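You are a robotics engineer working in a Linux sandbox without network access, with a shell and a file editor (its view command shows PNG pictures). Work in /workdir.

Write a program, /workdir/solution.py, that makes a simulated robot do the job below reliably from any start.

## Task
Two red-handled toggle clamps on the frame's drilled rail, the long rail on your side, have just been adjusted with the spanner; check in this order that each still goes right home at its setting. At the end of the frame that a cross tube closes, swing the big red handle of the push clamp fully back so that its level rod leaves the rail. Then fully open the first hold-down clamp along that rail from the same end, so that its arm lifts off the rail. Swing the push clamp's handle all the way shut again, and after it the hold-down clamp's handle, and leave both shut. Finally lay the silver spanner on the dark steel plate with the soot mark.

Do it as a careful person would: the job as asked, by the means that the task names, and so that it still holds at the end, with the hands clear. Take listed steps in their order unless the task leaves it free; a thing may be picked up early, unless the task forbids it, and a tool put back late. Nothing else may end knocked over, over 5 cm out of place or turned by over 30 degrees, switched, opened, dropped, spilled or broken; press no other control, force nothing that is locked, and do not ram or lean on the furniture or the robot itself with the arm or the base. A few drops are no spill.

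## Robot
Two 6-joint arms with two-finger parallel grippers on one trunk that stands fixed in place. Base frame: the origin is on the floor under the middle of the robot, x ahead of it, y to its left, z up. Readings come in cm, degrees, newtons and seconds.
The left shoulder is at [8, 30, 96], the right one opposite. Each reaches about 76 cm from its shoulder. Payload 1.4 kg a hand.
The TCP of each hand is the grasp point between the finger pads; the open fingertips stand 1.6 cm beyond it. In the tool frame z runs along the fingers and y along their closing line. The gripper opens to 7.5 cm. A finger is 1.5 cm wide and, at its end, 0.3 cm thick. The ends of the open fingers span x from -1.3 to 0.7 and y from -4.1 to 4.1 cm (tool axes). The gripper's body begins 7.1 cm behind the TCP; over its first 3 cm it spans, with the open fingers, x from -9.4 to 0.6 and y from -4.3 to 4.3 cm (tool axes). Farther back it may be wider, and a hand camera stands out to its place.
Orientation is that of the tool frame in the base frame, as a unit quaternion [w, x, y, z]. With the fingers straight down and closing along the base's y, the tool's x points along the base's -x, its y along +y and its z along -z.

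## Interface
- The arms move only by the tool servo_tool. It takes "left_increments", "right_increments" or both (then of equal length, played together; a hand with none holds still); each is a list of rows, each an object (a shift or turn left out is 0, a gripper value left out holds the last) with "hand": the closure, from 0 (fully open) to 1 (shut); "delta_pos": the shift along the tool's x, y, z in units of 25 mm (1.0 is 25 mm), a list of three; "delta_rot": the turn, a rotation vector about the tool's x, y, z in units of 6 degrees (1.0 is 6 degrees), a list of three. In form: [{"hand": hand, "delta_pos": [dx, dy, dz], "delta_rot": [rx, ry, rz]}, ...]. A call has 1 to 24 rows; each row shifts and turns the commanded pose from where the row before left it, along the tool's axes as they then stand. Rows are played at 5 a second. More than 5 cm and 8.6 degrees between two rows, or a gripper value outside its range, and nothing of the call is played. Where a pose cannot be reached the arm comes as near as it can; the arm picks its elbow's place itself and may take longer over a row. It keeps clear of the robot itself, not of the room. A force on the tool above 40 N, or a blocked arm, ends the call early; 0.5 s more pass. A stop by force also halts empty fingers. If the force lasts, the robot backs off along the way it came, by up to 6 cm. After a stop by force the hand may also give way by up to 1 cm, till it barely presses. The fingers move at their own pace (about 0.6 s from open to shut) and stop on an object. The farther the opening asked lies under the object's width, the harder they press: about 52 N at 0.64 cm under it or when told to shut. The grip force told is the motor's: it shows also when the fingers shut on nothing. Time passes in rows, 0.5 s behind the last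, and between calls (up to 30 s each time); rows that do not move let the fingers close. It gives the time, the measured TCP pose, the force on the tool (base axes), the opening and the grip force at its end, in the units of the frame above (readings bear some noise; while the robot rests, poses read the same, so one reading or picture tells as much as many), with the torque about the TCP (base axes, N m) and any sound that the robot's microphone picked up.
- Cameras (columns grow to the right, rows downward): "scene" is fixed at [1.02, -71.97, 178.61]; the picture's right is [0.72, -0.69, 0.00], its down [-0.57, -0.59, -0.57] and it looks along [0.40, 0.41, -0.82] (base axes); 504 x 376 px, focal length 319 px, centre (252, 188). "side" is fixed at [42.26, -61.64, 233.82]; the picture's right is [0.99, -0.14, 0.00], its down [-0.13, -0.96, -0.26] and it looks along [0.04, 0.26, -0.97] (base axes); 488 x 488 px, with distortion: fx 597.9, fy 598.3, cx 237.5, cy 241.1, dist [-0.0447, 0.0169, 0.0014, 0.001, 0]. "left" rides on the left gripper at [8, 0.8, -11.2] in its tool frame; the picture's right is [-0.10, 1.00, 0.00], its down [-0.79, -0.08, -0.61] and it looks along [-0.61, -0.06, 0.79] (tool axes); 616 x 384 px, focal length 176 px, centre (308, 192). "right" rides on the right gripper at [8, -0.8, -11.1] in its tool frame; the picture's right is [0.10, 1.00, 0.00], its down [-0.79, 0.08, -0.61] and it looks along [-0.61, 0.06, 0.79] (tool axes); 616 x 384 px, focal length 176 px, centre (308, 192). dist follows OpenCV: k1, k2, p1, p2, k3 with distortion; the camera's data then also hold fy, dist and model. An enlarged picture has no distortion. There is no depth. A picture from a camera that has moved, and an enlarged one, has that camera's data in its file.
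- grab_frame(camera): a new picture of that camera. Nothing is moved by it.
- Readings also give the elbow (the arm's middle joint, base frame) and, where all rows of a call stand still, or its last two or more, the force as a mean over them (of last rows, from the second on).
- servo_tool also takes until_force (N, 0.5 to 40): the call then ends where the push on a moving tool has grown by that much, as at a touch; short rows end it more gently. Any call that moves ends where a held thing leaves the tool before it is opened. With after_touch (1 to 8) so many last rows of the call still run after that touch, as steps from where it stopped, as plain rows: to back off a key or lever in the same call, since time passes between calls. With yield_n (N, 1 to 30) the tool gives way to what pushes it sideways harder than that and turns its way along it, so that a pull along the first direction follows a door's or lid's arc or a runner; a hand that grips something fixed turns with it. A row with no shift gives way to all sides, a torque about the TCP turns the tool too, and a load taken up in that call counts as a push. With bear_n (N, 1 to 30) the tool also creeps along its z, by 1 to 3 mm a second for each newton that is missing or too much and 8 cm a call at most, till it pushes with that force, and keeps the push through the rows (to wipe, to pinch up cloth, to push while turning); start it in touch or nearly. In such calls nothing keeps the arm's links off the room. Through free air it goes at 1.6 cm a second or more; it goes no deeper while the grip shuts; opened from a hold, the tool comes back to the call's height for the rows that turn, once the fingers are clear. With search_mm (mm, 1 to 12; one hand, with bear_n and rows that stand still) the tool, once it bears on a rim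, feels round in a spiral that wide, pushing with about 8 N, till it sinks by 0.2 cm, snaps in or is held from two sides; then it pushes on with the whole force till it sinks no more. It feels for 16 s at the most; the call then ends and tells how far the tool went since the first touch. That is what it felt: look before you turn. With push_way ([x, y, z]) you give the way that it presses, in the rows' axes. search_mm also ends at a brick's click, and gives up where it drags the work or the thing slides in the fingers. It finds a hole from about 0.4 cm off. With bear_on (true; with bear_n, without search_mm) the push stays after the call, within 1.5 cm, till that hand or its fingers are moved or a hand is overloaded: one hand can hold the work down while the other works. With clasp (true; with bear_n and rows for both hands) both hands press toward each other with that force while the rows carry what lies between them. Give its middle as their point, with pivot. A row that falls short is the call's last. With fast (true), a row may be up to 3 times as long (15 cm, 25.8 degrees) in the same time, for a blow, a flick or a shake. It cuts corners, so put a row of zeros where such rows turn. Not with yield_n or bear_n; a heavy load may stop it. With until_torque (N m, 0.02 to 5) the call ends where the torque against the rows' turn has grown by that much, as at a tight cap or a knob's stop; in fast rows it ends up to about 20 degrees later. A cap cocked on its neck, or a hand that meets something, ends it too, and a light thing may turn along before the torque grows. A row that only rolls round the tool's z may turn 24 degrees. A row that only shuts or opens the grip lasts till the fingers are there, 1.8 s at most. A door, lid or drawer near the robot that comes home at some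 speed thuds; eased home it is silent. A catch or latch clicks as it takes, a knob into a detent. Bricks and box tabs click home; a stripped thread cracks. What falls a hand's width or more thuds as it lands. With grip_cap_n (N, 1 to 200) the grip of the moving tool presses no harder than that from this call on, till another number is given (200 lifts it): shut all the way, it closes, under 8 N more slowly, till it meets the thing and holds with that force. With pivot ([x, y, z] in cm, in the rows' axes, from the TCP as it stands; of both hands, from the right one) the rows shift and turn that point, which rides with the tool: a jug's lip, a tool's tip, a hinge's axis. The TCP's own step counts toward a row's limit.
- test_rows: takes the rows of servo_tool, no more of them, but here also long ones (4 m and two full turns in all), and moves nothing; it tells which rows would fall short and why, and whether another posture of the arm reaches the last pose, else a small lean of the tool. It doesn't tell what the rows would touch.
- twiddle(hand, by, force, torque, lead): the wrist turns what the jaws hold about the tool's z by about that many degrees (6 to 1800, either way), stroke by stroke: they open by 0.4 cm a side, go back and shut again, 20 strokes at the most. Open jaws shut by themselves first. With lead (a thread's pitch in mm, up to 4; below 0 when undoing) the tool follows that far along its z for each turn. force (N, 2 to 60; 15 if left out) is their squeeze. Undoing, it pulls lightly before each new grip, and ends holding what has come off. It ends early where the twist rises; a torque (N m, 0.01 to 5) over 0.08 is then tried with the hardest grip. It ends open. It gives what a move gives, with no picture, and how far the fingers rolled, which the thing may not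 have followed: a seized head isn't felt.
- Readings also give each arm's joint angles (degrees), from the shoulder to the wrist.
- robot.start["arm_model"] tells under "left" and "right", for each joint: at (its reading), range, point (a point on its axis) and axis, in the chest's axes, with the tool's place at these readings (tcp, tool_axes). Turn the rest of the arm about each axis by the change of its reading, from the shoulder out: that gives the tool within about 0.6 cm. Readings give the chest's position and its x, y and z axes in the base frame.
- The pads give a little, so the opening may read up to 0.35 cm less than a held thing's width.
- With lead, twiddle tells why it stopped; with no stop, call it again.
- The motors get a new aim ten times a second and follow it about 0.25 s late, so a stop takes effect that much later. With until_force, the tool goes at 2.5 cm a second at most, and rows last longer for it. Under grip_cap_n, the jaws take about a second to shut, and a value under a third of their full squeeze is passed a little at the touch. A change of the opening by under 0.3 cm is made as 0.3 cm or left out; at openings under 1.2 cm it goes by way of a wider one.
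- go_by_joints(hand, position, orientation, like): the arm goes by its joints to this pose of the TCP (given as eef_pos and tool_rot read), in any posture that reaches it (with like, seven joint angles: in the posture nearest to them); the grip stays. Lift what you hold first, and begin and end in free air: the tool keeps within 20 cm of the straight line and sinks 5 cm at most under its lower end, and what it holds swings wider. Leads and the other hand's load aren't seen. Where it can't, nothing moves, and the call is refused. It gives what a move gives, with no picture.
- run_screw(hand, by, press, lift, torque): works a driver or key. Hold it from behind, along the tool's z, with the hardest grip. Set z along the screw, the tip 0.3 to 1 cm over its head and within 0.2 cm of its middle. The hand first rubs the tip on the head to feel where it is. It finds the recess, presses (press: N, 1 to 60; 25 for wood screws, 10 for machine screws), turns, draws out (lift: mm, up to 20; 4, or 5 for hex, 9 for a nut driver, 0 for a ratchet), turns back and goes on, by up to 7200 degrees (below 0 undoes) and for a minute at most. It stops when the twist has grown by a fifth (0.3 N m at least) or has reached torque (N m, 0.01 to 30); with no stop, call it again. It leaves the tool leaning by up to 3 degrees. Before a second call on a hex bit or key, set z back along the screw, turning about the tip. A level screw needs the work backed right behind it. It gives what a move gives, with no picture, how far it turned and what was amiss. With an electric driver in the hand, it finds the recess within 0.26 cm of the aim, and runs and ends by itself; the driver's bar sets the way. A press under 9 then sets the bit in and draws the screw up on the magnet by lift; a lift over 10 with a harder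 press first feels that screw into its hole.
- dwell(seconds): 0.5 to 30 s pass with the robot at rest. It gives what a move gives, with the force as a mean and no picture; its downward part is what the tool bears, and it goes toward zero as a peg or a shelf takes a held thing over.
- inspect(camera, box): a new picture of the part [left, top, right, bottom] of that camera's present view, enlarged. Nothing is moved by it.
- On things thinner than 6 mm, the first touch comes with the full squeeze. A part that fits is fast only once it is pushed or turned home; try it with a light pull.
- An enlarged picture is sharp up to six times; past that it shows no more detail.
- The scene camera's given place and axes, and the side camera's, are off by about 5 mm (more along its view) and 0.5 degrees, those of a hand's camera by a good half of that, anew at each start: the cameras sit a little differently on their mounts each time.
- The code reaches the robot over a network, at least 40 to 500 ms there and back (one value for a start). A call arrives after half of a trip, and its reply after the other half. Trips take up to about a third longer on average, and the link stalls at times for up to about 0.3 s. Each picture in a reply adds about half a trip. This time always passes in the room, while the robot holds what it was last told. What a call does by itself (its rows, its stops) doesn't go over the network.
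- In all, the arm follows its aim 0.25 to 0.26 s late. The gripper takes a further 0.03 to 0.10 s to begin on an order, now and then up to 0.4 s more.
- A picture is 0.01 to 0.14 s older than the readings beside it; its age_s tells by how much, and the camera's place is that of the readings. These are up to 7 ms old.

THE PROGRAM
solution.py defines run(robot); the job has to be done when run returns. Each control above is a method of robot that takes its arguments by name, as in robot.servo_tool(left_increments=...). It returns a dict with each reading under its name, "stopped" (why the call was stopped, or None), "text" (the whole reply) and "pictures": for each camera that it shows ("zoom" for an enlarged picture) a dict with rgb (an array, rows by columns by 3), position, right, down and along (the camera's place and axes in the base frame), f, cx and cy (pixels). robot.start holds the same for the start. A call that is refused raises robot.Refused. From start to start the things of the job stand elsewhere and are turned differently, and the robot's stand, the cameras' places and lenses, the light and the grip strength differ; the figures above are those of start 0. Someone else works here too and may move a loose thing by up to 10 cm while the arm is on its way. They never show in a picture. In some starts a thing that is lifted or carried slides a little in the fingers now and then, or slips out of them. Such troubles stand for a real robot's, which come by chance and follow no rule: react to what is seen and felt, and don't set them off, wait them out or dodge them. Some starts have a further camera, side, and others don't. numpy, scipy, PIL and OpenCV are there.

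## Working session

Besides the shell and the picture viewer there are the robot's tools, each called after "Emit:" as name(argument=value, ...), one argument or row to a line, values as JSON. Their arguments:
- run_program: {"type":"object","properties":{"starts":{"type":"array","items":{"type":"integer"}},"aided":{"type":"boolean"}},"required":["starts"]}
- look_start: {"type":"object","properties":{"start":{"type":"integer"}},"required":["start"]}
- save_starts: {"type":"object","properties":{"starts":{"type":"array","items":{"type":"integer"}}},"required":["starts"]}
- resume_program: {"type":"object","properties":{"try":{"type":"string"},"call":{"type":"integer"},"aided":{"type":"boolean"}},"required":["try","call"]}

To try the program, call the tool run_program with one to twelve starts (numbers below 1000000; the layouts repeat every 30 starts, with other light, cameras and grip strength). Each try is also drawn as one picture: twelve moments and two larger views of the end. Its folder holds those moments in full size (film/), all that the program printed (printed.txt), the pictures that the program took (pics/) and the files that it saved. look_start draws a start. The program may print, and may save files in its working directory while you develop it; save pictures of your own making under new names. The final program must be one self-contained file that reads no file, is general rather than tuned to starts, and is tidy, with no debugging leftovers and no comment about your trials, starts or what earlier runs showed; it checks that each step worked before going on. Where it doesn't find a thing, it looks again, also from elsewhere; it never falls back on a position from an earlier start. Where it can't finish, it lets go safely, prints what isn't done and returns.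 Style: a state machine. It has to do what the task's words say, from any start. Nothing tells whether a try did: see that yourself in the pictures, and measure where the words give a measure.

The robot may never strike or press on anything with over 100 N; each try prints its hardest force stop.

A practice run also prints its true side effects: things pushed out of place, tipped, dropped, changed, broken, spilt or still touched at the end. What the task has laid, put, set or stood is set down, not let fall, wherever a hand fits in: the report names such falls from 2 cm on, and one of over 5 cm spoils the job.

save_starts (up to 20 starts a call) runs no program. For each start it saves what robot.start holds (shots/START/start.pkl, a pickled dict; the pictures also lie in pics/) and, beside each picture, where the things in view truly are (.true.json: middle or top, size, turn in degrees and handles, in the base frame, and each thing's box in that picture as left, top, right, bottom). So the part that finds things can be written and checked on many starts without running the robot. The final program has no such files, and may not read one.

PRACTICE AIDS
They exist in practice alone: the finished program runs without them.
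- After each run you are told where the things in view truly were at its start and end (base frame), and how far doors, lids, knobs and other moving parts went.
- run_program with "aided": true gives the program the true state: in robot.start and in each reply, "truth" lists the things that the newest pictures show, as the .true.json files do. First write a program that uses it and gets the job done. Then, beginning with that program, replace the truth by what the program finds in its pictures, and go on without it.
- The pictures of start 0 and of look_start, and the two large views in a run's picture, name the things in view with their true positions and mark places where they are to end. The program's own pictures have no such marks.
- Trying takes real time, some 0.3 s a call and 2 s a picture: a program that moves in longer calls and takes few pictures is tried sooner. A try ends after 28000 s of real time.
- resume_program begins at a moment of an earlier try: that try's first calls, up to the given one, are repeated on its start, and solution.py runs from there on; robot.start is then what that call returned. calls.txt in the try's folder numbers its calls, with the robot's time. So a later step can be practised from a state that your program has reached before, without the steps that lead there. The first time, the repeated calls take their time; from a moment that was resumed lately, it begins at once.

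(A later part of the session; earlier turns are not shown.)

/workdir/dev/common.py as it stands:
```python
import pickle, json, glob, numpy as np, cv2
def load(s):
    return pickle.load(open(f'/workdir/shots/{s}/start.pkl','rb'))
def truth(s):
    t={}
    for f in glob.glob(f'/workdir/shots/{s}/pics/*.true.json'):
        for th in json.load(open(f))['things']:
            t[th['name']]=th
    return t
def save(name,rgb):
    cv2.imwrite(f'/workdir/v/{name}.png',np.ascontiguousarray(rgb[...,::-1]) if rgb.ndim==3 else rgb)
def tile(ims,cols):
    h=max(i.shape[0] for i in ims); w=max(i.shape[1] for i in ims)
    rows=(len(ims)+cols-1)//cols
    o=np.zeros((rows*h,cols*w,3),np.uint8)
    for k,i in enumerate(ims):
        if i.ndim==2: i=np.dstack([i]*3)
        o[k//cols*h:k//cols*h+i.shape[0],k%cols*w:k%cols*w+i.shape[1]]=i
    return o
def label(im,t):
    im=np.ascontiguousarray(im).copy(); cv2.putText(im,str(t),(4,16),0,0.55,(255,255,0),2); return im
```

View /workdir/v/scenes.png

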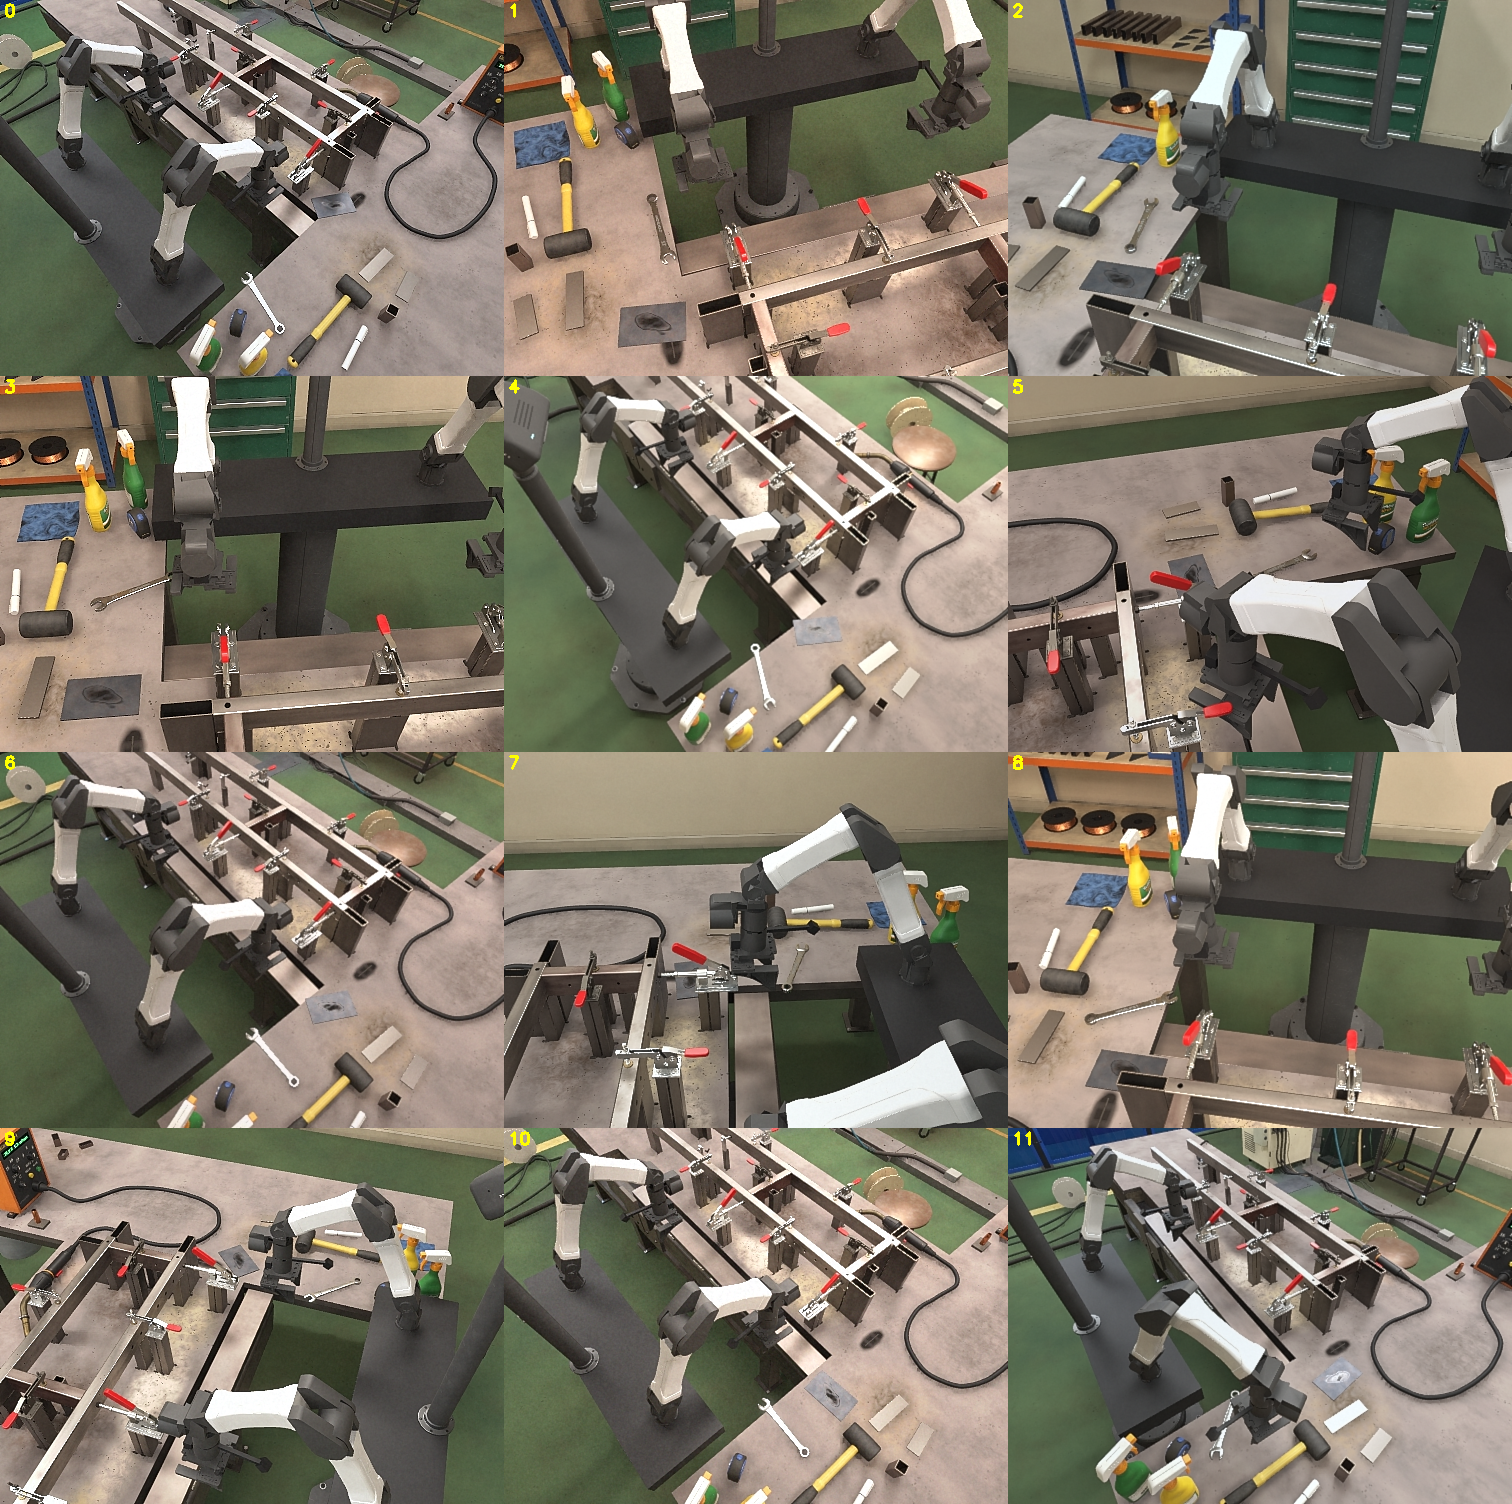

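```bash
cd /workdir/dev; python3 -c "
from common import *
save('scenes',tile([label(load(s)['pictures']['scene']['rgb'],s) for s in range(12,30)],4))
save('sides',tile([label(load(s)['pictures']['side']['rgb'],s) for s in [1,5,7,11,13,17,21,22,25,26,24,20]],4))
for s in range(30):
    d=load(s); print(s,d['left_eef_pos'],d['left_tool_rot'],d['right_eef_pos'],d['right_tool_rot'],d['right_joint angles'],d['pictures']['right']['f'],d['pictures']['right']['rgb'].shape,d['pictures']['scene']['rgb'].shape,d['pictures']['side']['rgb'].shape, [c for c in d['pictures'] if 'dist' in d['pictures'][c]])
"
```

```text
0 [39.82, 30.17, 88.58] [0.003, 0.001, 1.0, 0.003] [39.6, -30.02, 88.46] [-0.002, -0.001, 1.0, 0.003] [-0.2, 26.7, 0.0, 93.4, 60.0, 89.6, -0.2] 175.7 (384, 616, 3) (376, 504, 3) (488, 488, 3) ['side']
1 [39.96, 30.0, 88.53] [0.006, 0.002, 1.0, -0.003] [39.67, -30.26, 88.45] [0.0, 0.0, 1.0, -0.003] [-0.2, 26.8, 0.0, 93.3, 59.9, 90.3, -0.2] 175.7 (384, 616, 3) (376, 504, 3) (488, 488, 3) ['side']
2 [39.7, 30.3, 88.59] [0.002, 0.001, 1.0, 0.004] [39.91, -30.23, 88.49] [0.004, -0.001, 1.0, -0.003] [-0.2, 26.7, 0.0, 93.2, 59.6, 90.4, -0.3] 175.7 (384, 616, 3) (376, 504, 3) (488, 488, 3) ['side']
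3 [39.81, 30.21, 88.79] [0.003, 0.001, 1.0, 0.002] [39.49, -29.99, 88.59] [-0.004, -0.002, 1.0, 0.004] [-0.1, 26.7, 0.0, 93.2, 60.6, 89.5, -0.4] 175.7 (384, 616, 3) (376, 504, 3) (488, 488, 3) ['side']
4 [39.81, 29.77, 88.58] [0.002, 0.004, 1.0, -0.004] [39.77, -29.92, 88.47] [0.003, -0.003, 1.0, 0.003] [0.0, 26.7, 0.0, 93.4, 59.7, 89.7, -0.2] 175.7 (384, 616, 3) (376, 504, 3) (488, 488, 3) ['side']
5 [38.78, 22.03, 88.58] [0.003, 0.003, 1.0, -0.003] [39.8, -30.06, 88.45] [0.002, -0.001, 1.0, 0.003] [-0.2, 26.8, 0.0, 93.3, 59.7, 89.6, -0.3] 175.7 (384, 616, 3) (376, 504, 3) (488, 488, 3) ['side']
6 [39.84, 30.21, 88.53] [0.004, 0.001, 1.0, 0.004] [39.68, -30.25, 88.45] [0.0, 0.0, 1.0, -0.003] [-0.2, 26.8, 0.0, 93.3, 59.9, 90.3, -0.3] 175.7 (384, 616, 3) (376, 504, 3) (488, 488, 3) ['side']
7 [39.79, 30.21, 88.61] [0.003, 0.001, 1.0, 0.0] [39.65, -30.04, 88.47] [0.0, 0.0, 1.0, 0.003] [-0.2, 26.7, 0.0, 93.4, 60.0, 89.6, -0.2] 175.7 (384, 616, 3) (376, 504, 3) (488, 488, 3) ['side']
8 [39.72, 30.26, 88.63] [0.001, -0.001, 1.0, 0.001] [39.78, -30.01, 88.46] [0.002, 0.0, 1.0, 0.003] [-0.2, 26.7, 0.0, 93.3, 59.7, 89.6, -0.2] 175.7 (384, 616, 3) (376, 504, 3) (488, 488, 3) ['side']
9 [39.55, 30.08, 88.73] [-0.003, 0.0, 1.0, -0.003] [39.75, -30.06, 88.48] [0.002, 0.0, 1.0, 0.003] [-0.2, 26.7, 0.0, 93.3, 59.8, 89.7, -0.3] 175.7 (384, 616, 3) (376, 504, 3) (488, 488, 3) ['side']
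10 [39.76, 30.07, 88.55] [0.002, 0.002, 1.0, 0.001] [39.39, -30.02, 88.44] [-0.006, -0.001, 1.0, 0.003] [-0.2, 26.8, 0.0, 93.4, 60.5, 89.6, -0.2] 175.7 (384, 616, 3) (376, 504, 3) (488, 488, 3) ['side']
11 [39.81, 30.26, 88.57] [0.003, 0.001, 1.0, 0.003] [18.74, -62.54, 88.18] [-0.006, 0.001, 1.0, 0.002] [-62.0, 24.7, 0.0, 97.1, 58.7, 90.5, -61.9] 175.7 (384, 616, 3) (376, 504, 3) (488, 488, 3) ['side']
12 [39.7, 30.11, 88.64] [0.0, 0.001, 1.0, -0.001] [39.4, -30.05, 88.49] [-0.005, 0.0, 1.0, 0.003] [-0.2, 26.7, 0.0, 93.4, 60.5, 89.7, -0.2] 175.7 (384, 616, 3) (376, 504, 3) (488, 488, 3) ['side']
13 [39.5, 30.18, 88.83] [-0.004, 0.0, 1.0, 0.002] [39.74, -30.04, 88.48] [0.002, 0.0, 1.0, 0.003] [-0.2, 26.7, 0.0, 93.3, 59.8, 89.6, -0.3] 175.7 (384, 616, 3) (376, 504, 3) (488, 488, 3) ['side']
14 [39.66, 29.99, 88.43] [-0.001, 0.005, 1.0, 0.004] [39.7, -30.02, 88.38] [0.002, -0.001, 1.0, 0.003] [-0.2, 26.7, 0.0, 93.6, 59.6, 89.6, -0.3] 175.7 (384, 616, 3) (376, 504, 3) (488, 488, 3) ['side']
15 [39.71, 30.0, 88.56] [0.0, 0.004, 1.0, 0.004] [39.79, -30.06, 88.46] [0.003, 0.0, 1.0, 0.003] [-0.2, 26.7, 0.0, 93.4, 59.7, 89.7, -0.2] 175.7 (384, 616, 3) (376, 504, 3) (488, 488, 3) ['side']
16 [39.67, 29.74, 88.52] [0.0, 0.005, 1.0, -0.004] [39.69, -29.81, 88.45] [0.0, -0.004, 1.0, 0.004] [0.1, 26.7, 0.0, 93.3, 59.9, 89.6, -0.2] 175.7 (384, 616, 3) (376, 504, 3) (488, 488, 3) ['side']
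17 [39.77, 30.07, 88.66] [0.002, 0.001, 1.0, -0.002] [39.77, -30.04, 88.52] [0.003, -0.001, 1.0, 0.004] [-0.2, 26.6, 0.0, 93.3, 59.8, 89.6, -0.3] 175.7 (384, 616, 3) (376, 504, 3) (488, 488, 3) ['side']
18 [39.79, 29.98, 88.54] [0.002, 0.005, 1.0, 0.003] [39.68, -29.92, 88.44] [-0.001, -0.004, 1.0, -0.002] [0.3, 26.8, 0.0, 93.3, 60.0, 90.3, -0.2] 175.7 (384, 616, 3) (376, 504, 3) (488, 488, 3) ['side']
19 [39.57, 29.95, 88.93] [-0.002, 0.004, 1.0, 0.003] [39.72, -30.03, 88.46] [0.001, 0.0, 1.0, 0.003] [-0.2, 26.7, 0.0, 93.4, 59.8, 89.7, -0.2] 175.7 (384, 616, 3) (376, 504, 3) (488, 488, 3) ['side']
20 [39.72, 30.24, 88.57] [0.001, 0.001, 1.0, 0.003] [39.72, -30.04, 88.48] [0.001, -0.001, 1.0, 0.004] [-0.2, 26.7, 0.0, 93.4, 59.8, 89.6, -0.3] 175.7 (384, 616, 3) (376, 504, 3) (488, 488, 3) ['side']
21 [30.85, 29.84, 88.48] [0.006, 0.004, 1.0, -0.004] [39.83, -29.87, 88.44] [0.002, -0.003, 1.0, 0.005] [0.0, 26.8, 0.0, 93.2, 59.7, 89.5, -0.2] 175.7 (384, 616, 3) (376, 504, 3) (488, 488, 3) ['side']
22 [39.64, 29.98, 88.53] [-0.002, 0.004, 1.0, 0.003] [39.92, -30.02, 88.5] [0.005, 0.0, 1.0, 0.003] [-0.2, 26.7, 0.0, 93.3, 59.5, 89.7, -0.2] 175.7 (384, 616, 3) (376, 504, 3) (488, 488, 3) ['side']
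23 [39.76, 29.91, 88.48] [0.002, 0.005, 1.0, 0.003] [39.42, -29.99, 88.47] [-0.006, 0.0, 1.0, 0.004] [-0.2, 26.8, 0.0, 93.4, 60.4, 89.5, -0.2] 175.7 (384, 616, 3) (376, 504, 3) (488, 488, 3) ['side']
24 [39.78, 30.04, 88.6] [0.002, 0.003, 1.0, 0.001] [39.78, -30.01, 88.48] [0.002, -0.001, 1.0, 0.004] [-0.2, 26.7, 0.0, 93.3, 59.7, 89.6, -0.2] 175.7 (384, 616, 3) (376, 504, 3) (488, 488, 3) ['side']
25 [23.95, 31.29, 87.18] [0.329, 0.125, 0.935, 0.052] [24.45, -31.34, 87.56] [0.336, -0.129, 0.932, -0.054] [0.5, -51.2, 0.0, 163.7, 27.8, 91.1, -15.7] 175.7 (384, 616, 3) (376, 504, 3) (488, 488, 3) ['side']
26 [30.86, 29.87, 88.64] [0.007, 0.005, 1.0, 0.0] [39.78, -30.03, 88.56] [0.003, -0.003, 1.0, -0.004] [0.1, 26.6, 0.0, 93.3, 59.9, 90.4, -0.2] 175.7 (384, 616, 3) (376, 504, 3) (488, 488, 3) ['side']
27 [39.61, 30.22, 88.68] [-0.002, 0.001, 1.0, 0.002] [39.76, -30.24, 88.44] [0.001, 0.0, 1.0, -0.004] [-0.2, 26.8, 0.0, 93.3, 59.8, 90.5, -0.2] 175.7 (384, 616, 3) (376, 504, 3) (488, 488, 3) ['side']
28 [39.69, 30.12, 88.52] [0.001, 0.0, 1.0, -0.003] [39.43, -30.25, 88.46] [-0.006, -0.002, 1.0, -0.004] [-0.2, 26.8, 0.0, 93.4, 60.5, 90.4, -0.3] 175.7 (384, 616, 3) (376, 504, 3) (488, 488, 3) ['side']
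29 [39.87, 30.29, 88.54] [0.003, -0.001, 1.0, 0.003] [39.77, -29.99, 88.45] [0.002, 0.0, 1.0, 0.004] [-0.2, 26.7, 0.0, 93.3, 59.7, 89.6, -0.2] 175.7 (384, 616, 3) (376, 504, 3) (488, 488, 3) ['side']
```

View /workdir/v/scenes.png

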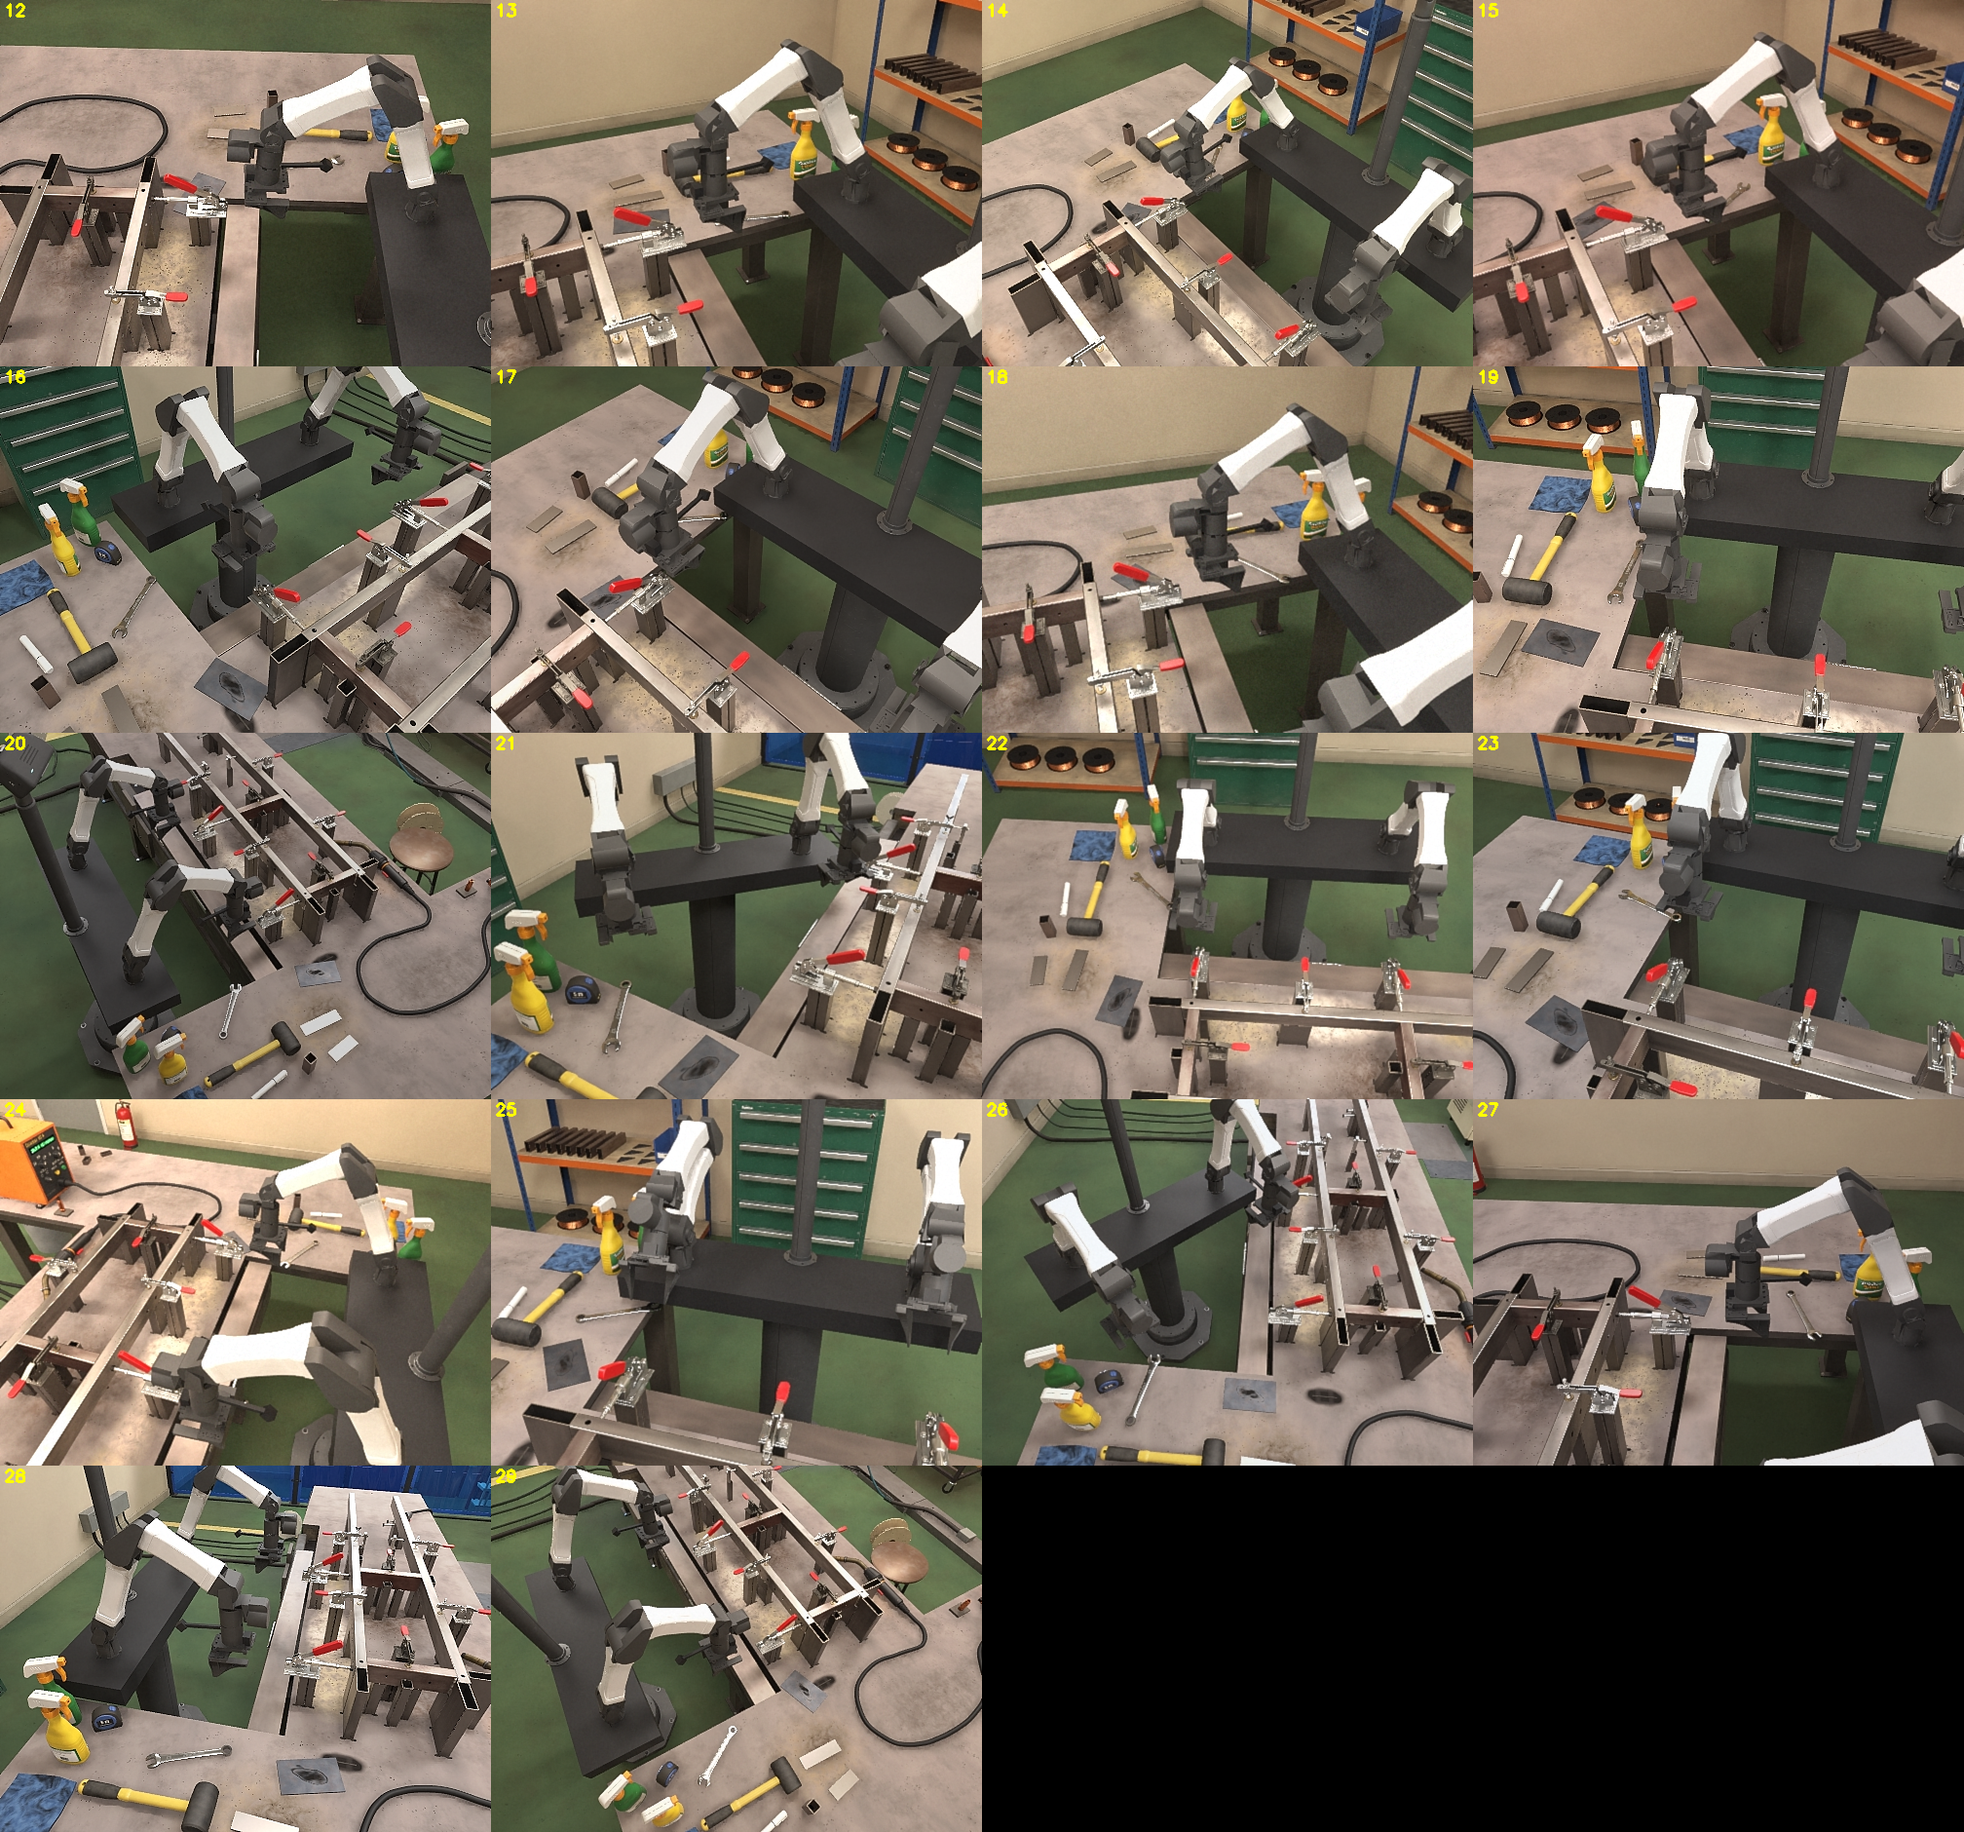

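View /workdir/v/sides.png

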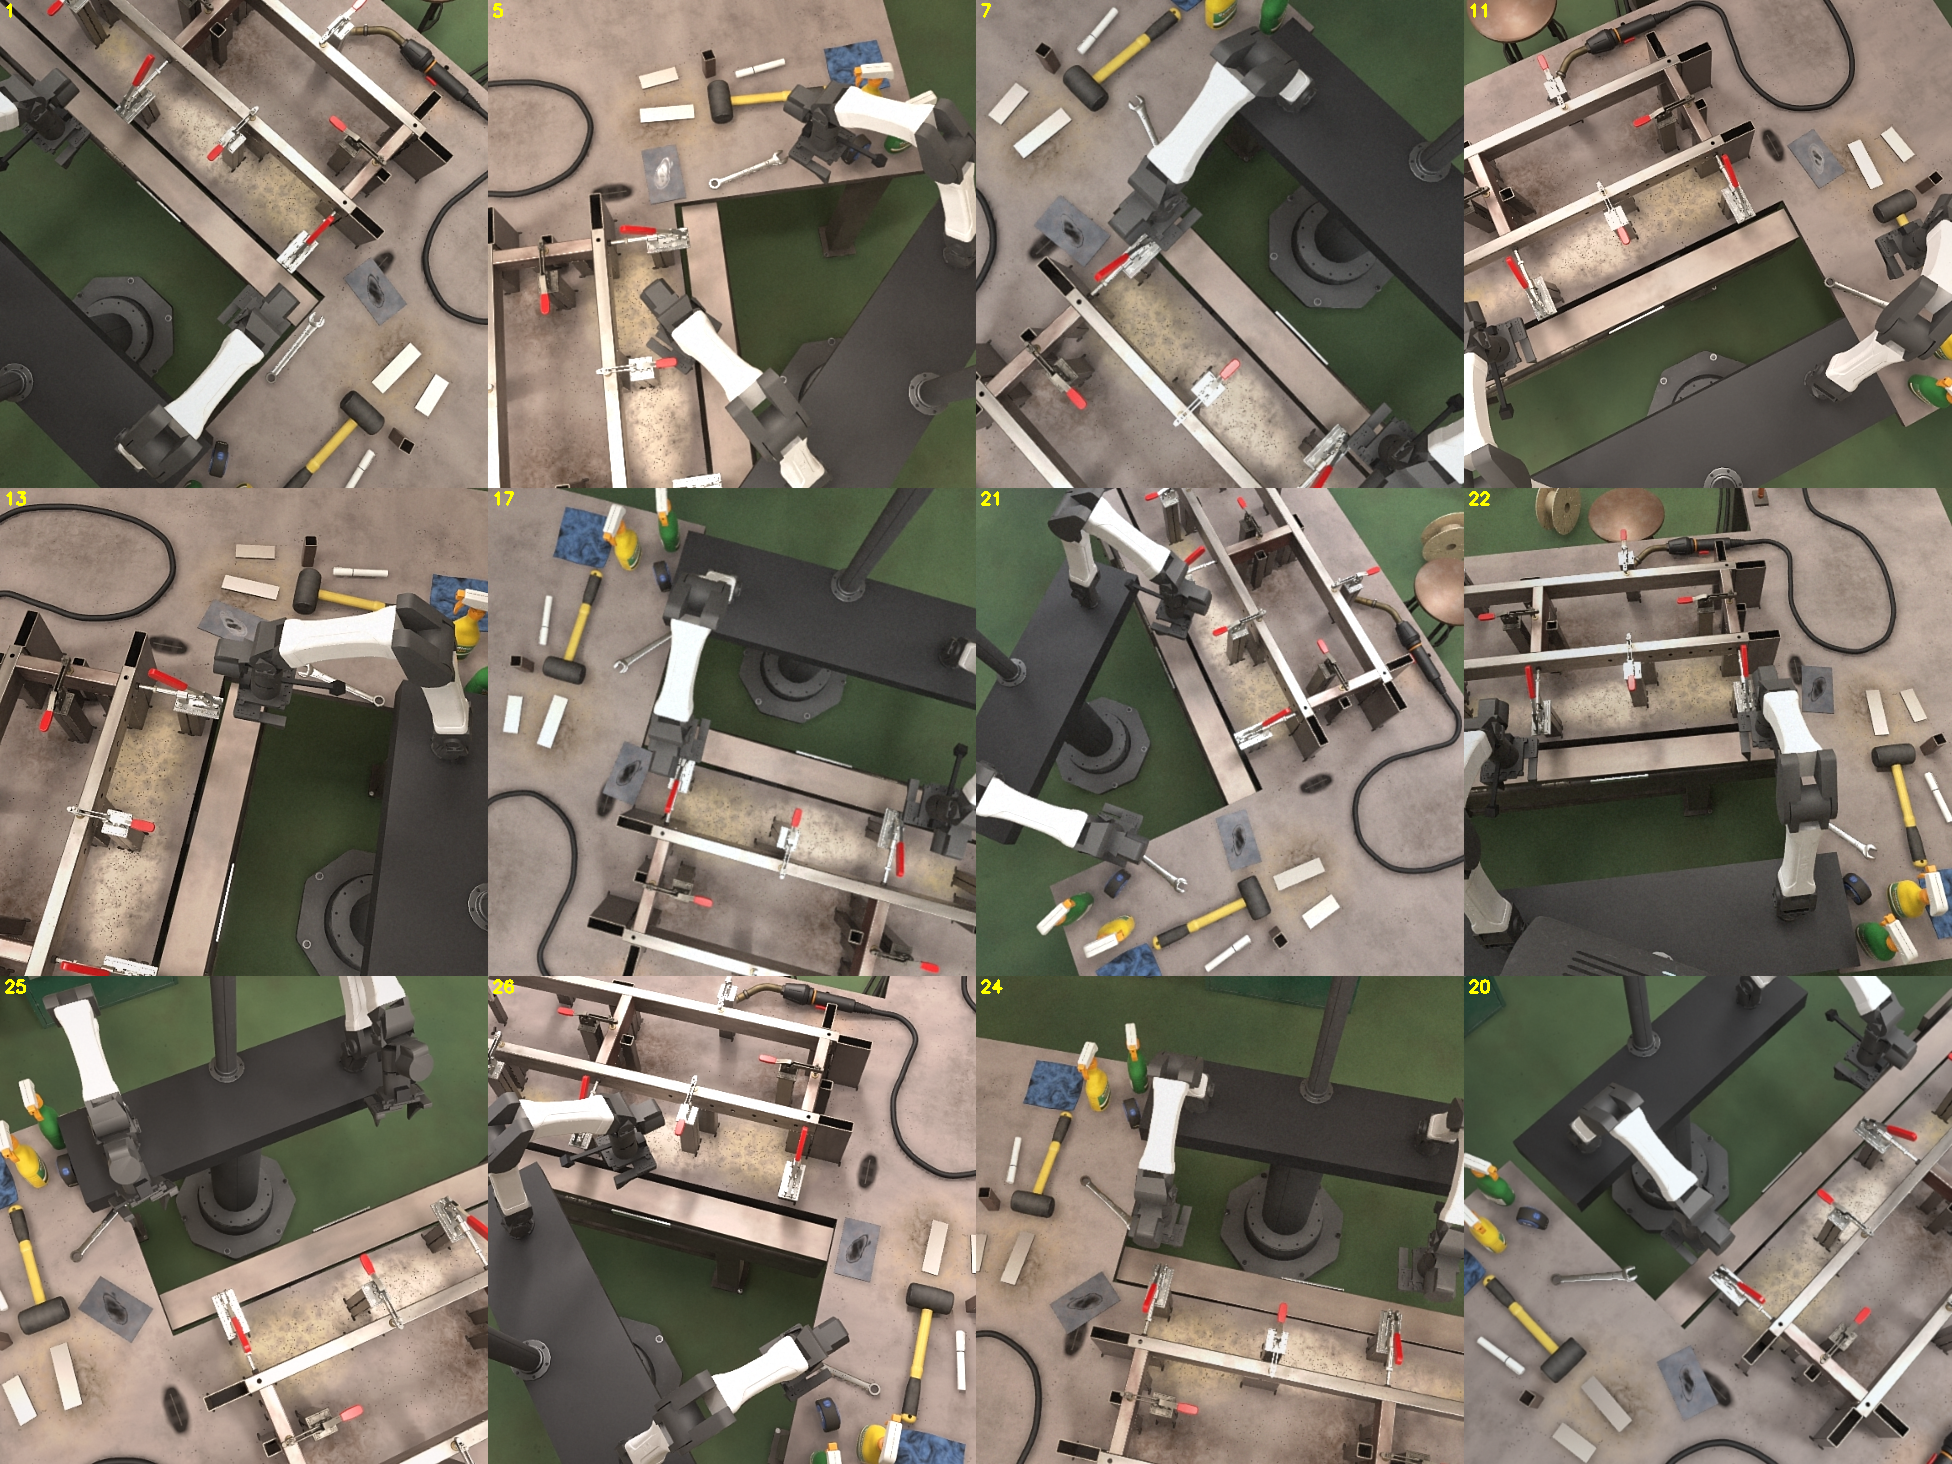

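```bash
cd /workdir; cat > solution.py <<'E'
import numpy as np, pickle
def proj(c,p):
    d=np.array(p,float)-c['position']; z=d@c['along']
    return np.array([c['cx']+c['f']*(d@c['right'])/z, c['cy']+c['f']*(d@c['down'])/z]), z
def run(robot):
    s=robot.start
    t={x['name']:x for x in s['truth']} if isinstance(s['truth'],list) else s['truth']
    print(type(s['truth']), list(t))
    P=np.array(t['near push clamp']['pivot']); H=np.array(t['drilled rail near clamp']['pivot'])
    out=[]
    for cam in ['scene','side']:
        c=s['pictures'][cam]
        for p,r in [(P+[7,0,2],13),(H+[1,0,0],11),(np.array(s['right_eef_pos'])+[0,0,10],20),(t['spanner']['centre'],14),(t['wide test plate']['centre'],14)]:
            u,z=proj(c,p); h=r*c['f']/z
            Hh,W=c['rgb'].shape[:2]
            box=[int(max(0,u[0]-h)),int(max(0,u[1]-h)),int(min(W,u[0]+h)),int(min(Hh,u[1]+h))]
            try:
                r=robot.inspect(camera=cam,box=box)
                z=r['pictures']['zoom']; print(cam,box,{k:(v.shape if k=='rgb' else v) for k,v in z.items()}, list(r), r['text'])
                out.append(z)
            except robot.Refused as e: print('refused',e)
    pickle.dump(out,open('zooms.pkl','wb'))
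    r=robot.servo_tool(right_increments=[{'delta_pos':[0,0,-1]}]*4)
    print(r['text'], list(r['pictures']))
    r=robot.test_rows(right_increments=[{'delta_pos':[-4,0,-1]}]*6)
    print(r['text'], list(r))
    r=robot.dwell(seconds=0.5)
    print(r['text'], list(r))
E
```

```text
(no output)
```

Emit:
run_program(
  starts=[18],
  aided=true,
)

```text
start 18: the program ran to its end; ended at 6 s after 13 calls; force stops 0; side effects: none; picture: runs/003_start18/film.png
truly, at the start (base frame, cm): near push clamp middle [60.7, -27.6, 95.4], turned to -0.0 degrees (shut 0.0, open 115.0); drilled rail near clamp middle [61.3, 0.4, 96.2], turned to -0.0 degrees (shut 0.0, open 62.0); spanner middle [26.2, -47.9, 76.5], turned 125.0 degrees; wide test plate middle [58.8, -51.6, 76.2], turned 122.0 degrees; far push clamp middle [60.7, 24.8, 95.4], turned to -0.0 degrees (shut 0.0, open 115.0); near push clamp plunger middle [63.4, -27.6, 91.2], slid to 0.04 (shut 0.0, open 3.0); far push clamp plunger middle [63.4, 24.8, 91.2], slid to 0.04 (shut 0.0, open 3.0); drilled rail far clamp middle [61.3, 50.6, 96.2], turned to -0.0 degrees (shut 0.0, open 62.0); drilled steel rail middle [71.6, 45.5, 91.0], turned 0.0 degrees; rubber mallet middle [27.0, -66.0, 78.9], turned 0.0 degrees; tape measure middle [8.0, -48.0, 79.3], turned 30.0 degrees; drilled rail far clamp bar middle [70.4, 50.6, 96.7], turned to 0.0 degrees (shut 0.0, open 90.0); long flat bar middle [54.0, -66.0, 76.3], turned -3.0 degrees; degreaser spray trigger middle [8.1, -58.5, 94.0], turned to -0.0 degrees (shut 0.0, open 20.0); drilled rail near clamp bar middle [70.1, 0.4, 96.2], turned to 0.0 degrees (shut 0.0, open 90.0); anti-spatter spray trigger middle [-0.1, -48.0, 94.0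], turned to -0.0 degrees (shut 0.0, open 20.0)
truly, at the end (base frame, cm): near push clamp middle [60.7, -27.6, 95.4], turned to -0.0 degrees (shut 0.0, open 115.0); drilled rail near clamp middle [61.3, 0.4, 96.2], turned to -0.0 degrees (shut 0.0, open 62.0); spanner middle [26.2, -47.9, 76.5], turned 125.0 degrees; wide test plate middle [58.8, -51.6, 76.2], turned 122.0 degrees; far push clamp middle [60.7, 24.8, 95.4], turned to -0.0 degrees (shut 0.0, open 115.0); far push clamp plunger middle [63.4, 24.8, 91.2], slid to 0.04 (shut 0.0, open 3.0); near push clamp plunger middle [63.4, -27.6, 91.2], slid to 0.04 (shut 0.0, open 3.0); drilled rail far clamp middle [61.3, 50.6, 96.2], turned to -0.0 degrees (shut 0.0, open 62.0); drilled steel rail middle [71.6, 45.5, 91.0], turned 0.0 degrees; drilled rail far clamp bar middle [70.4, 50.6, 96.7], turned to 0.0 degrees (shut 0.0, open 90.0); tape measure middle [8.0, -48.0, 79.3], turned 30.0 degrees; rubber mallet middle [27.0, -66.0, 78.9], turned 0.0 degrees; degreaser spray trigger middle [8.1, -58.5, 94.0], turned to -0.0 degrees (shut 0.0, open 20.0); drilled rail near clamp bar middle [70.1, 0.4, 96.2], turned to 0.0 degrees (shut 0.0, open 90.0); anti-spatter spray trigger middle [-0.1, -48.0, 94.0], turned to -0.0 degrees (shut 0.0, open 20.0); end tube clamp bar middle [83.0, -25.0, 96.2], turned to 0.0 degrees (shut 0.0, open 90.0)
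truly, parts that move: near push clamp turns from 0 (shut) to 115 (open) degrees: -0 at the start, -0 to -0 on the way, -0 at the end; drilled rail near clamp turns from 0 (shut) to 62 (open) degrees: -0 at the start, -0 to -0 on the way, -0 at the end; far push clamp turns from 0 (shut) to 115 (open) degrees: -0 at the start, -0 to -0 on the way, -0 at the end; near push clamp plunger slides from 0 (shut) to 30 (open) mm: 0.4 at the start, 0.4 to 0.4 on the way, 0.4 at the end; far push clamp plunger slides from 0 (shut) to 30 (open) mm: 0.4 at the start, 0.4 to 0.4 on the way, 0.4 at the end; drilled rail far clamp turns from 0 (shut) to 62 (open) degrees: -0 at the start, -0 to -0 on the way, -0 at the end; drilled rail far clamp bar turns from 0 (shut) to 90 (open) degrees: 0 at the start, 0 to 0 on the way, 0 at the end; degreaser spray trigger turns from 0 (shut) to 20 (open) degrees: -0 at the start, -0 to -0 on the way, -0 at the end
), 'along': array([-0.2839, -0.0509, -0.9575]), 'f': 2067.7, 'cx': 848.8, 'cy': -22.9, 'age_s': 0.025, 'rgb': (488, 488, 3)} ['stopped', 'text', '4.21 times; it has an f, cx and cy of its own', 'truth', 'pictures'] 4.21 times; it has an f, cx and cy of its own
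time_s: 4.5
left_eef_pos: [39.79, 29.96, 88.54]
left_tool_rot: [0.002, 0.005, 1.0, 0.003]
left_wrist_force: [0.5, 0.9, 0.3]
left_wrist_torque: [0.01, -0.02, 0.0]
left_grip_width: 7.51
left_grasp_force: 0.1
left_joint angles: [0.3, 26.7, 0.0, 93.2, 59.9, 90.4, -0.3]
left_elbow: [19.91, 29.91, 119.61]
right_eef_pos: [39.53, -29.89, 97.83]
right_tool_rot: [-0.01, -0.005, 1.0, -0.003]
right_wrist_force: [-3.1, 0.6, -3.4]
right_wrist_torque: [-0.01, -0.06, 0.0]
right_grip_width: 7.51
right_grasp_force: 0.1
right_joint angles: [0.4, 25.1, 0.0, 74.3, 81.6, 90.3, -0.1]
right_elbow: [19.19, -29.89, 119.89]
right joints allow a turn about the tool's z of: [120.0, -120.0]
chest position: [0.01, 0.0, 96.01]
chest axes: [[1.0, 0.0, 0.0], [0.0, 1.0, 0.0], [0.0, 0.0, 1.0]] []
right hand would fall short: row 1, 2, 3, 4, 5, 6 (row 1: joint 4 at its end (1 is at the shoulder); short by 7.0 cm and 0.0 degrees; no clear posture reaches the last pose from here) ['stopped', 'text', 'right hand would fall short', 'truth', 'pictures']
time_s: 6.0
left_eef_pos: [39.79, 29.96, 88.54]
left_tool_rot: [0.002, 0.005, 1.0, 0.003]
left_wrist_force: [-0.3, -0.1, 0.7]
left_mean force: [0.0, -0.03, -0.09]
left_wrist_torque: [0.03, 0.0, -0.01]
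left_grip_width: 7.51
left_grasp_force: 0.1
left_joint angles: [0.3, 26.7, 0.0, 93.2, 59.9, 90.4, -0.3]
left_elbow: [19.91, 29.91, 119.61]
right_eef_pos: [39.54, -29.84, 97.84]
right_tool_rot: [-0.009, -0.005, 1.0, -0.003]
right_wrist_force: [-0.6, -0.3, -1.3]
right_mean force: [-0.44, -0.21, -1.99]
right_wrist_torque: [0.02, -0.04, 0.01]
right_grip_width: 7.51
right_grasp_force: 0.1
right_joint angles: [0.4, 25.1, 0.0, 74.3, 81.6, 90.3, -0.1]
right_elbow: [19.19, -29.89, 119.89]
chest position: [0.01, 0.0, 96.01]
chest axes: [[1.0, 0.0, 0.0], [0.0, 1.0, 0.0], [0.0, 0.0, 1.0]] ['stopped', 'text', 'time_s', 'left_eef_pos', 'left_tool_rot', 'left_wrist_force', 'left_mean force', 'left_wrist_torque', 'left_grip_width', 'left_grasp_force', 'left_joint angles', 'left_elbow', 'right_eef_pos', 'right_tool_rot', 'right_wrist_force', 'right_mean force', 'right_wrist_torque', 'right_grip_width', 'right_grasp_force', 'right_joint angles', 'right_elbow', 'chest position', 'chest axes', 'truth', 'pictures']
```

```bash
cd /workdir; ls runs/003_start18 runs/003_start18/*/; cat runs/003_start18/calls.txt; head -c 1500 runs/003_start18/printed.txt; cd dev; python3 -c "
from common import *
z=pickle.load(open('/workdir/runs/003_start18/zooms.pkl','rb'))
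save('z',tile([q['rgb'] for q in z],4))"
```

```text
runs/003_start18:
calls.txt
film
film.png
pics
printed.txt
solution.py
zooms.pkl

runs/003_start18/film/:
00_0s.png
01_0s.png
02_0s.png
03_6s.png
04_6s.png
05_6s.png
06_6s.png
07_6s.png
08_6s.png
09_6s.png
10_6s.png
11_6s.png

runs/003_start18/pics/:
000_left.json
000_left.png
000_right.json
000_right.png
000_scene.json
000_scene.png
000_side.json
000_side.png
001_zoom.json
001_zoom.png
002_zoom.json
002_zoom.png
003_zoom.json
003_zoom.png
004_zoom.json
004_zoom.png
005_zoom.json
005_zoom.png
006_zoom.json
006_zoom.png
007_zoom.json
007_zoom.png
008_zoom.json
008_zoom.png
009_zoom.json
009_zoom.png
010_zoom.json
010_zoom.png
1 0.1 s inspect
2 0.5 s inspect
3 0.8 s inspect
4 1.1 s inspect
5 1.4 s inspect
6 1.7 s inspect
7 2.0 s inspect
8 2.3 s inspect
9 2.6 s inspect
10 2.9 s inspect
11 4.5 s servo_tool
12 4.7 s test_rows
13 6.0 s dwell
<class 'list'> ['near push clamp', 'drilled rail near clamp', 'spanner', 'wide test plate', 'far push clamp', 'near push clamp plunger', 'far push clamp plunger', 'drilled rail far clamp', 'drilled steel rail', 'rubber mallet', 'tape measure', 'drilled rail far clamp bar', 'long flat bar', 'degreaser spray trigger', 'drilled rail near clamp bar', 'anti-spatter spray trigger']
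scene [107, 167, 230, 290] {'position': array([ 68.48,  60.59, 159.25]), 'right': array([-0.9572,  0.2893,  0.    ]), 'down': array([ 0.1581,  0.5231, -0.8375]), 'along': array([-0.2423, -0.8017, -0.5464]), 'f': 1579.0, 'cx': 507.3, 'cy': 64.2, 'age_s': 0.019, 'rgb': (376, 504, 3)} ['stopped', 'text', '3.06 times; it has an f, cx and cy of its own', 'truth', 'pictures'] 3.06 times; it has an f, cx and cy of its own
scene [96, 251, 232, 376] {'position': array([ 68.48,  60.59, 159.25]), 'right': array([-0.9572,  0.2893,  0.    ]), 'down': array([ 0.1581,  0.5231, -0.8375]), 'along': array([-0.2423, -0.8017, -0.5464]), 'f': 1553.7, 'cx': 516.7, 'cy': -189.5, 'age_s': 0.029, 'rgb': (376, 504, 3)} ['stopped', 'text', '3.01 times; it has an f, cx and cy of its own', 'truth', 'pictures'] 3.01 times; it has an f, cx and cy of its own
scene [166, 91, 349, 275] {'position': array([ 68.48,  60.59, 159.25]), 'right': array([-0.9572,  0.2893,  0.    ]), 'down': array([ 0.1581,  0.5231, -0.8375]), 'along': array([-0.2423, -0.8017, -0.5464]), 'f': 1055.5, 'cx': 240.8, 'cy': 198.2, 'age_s': 0.02, 'rgb': (376, 504, 3)} 
```

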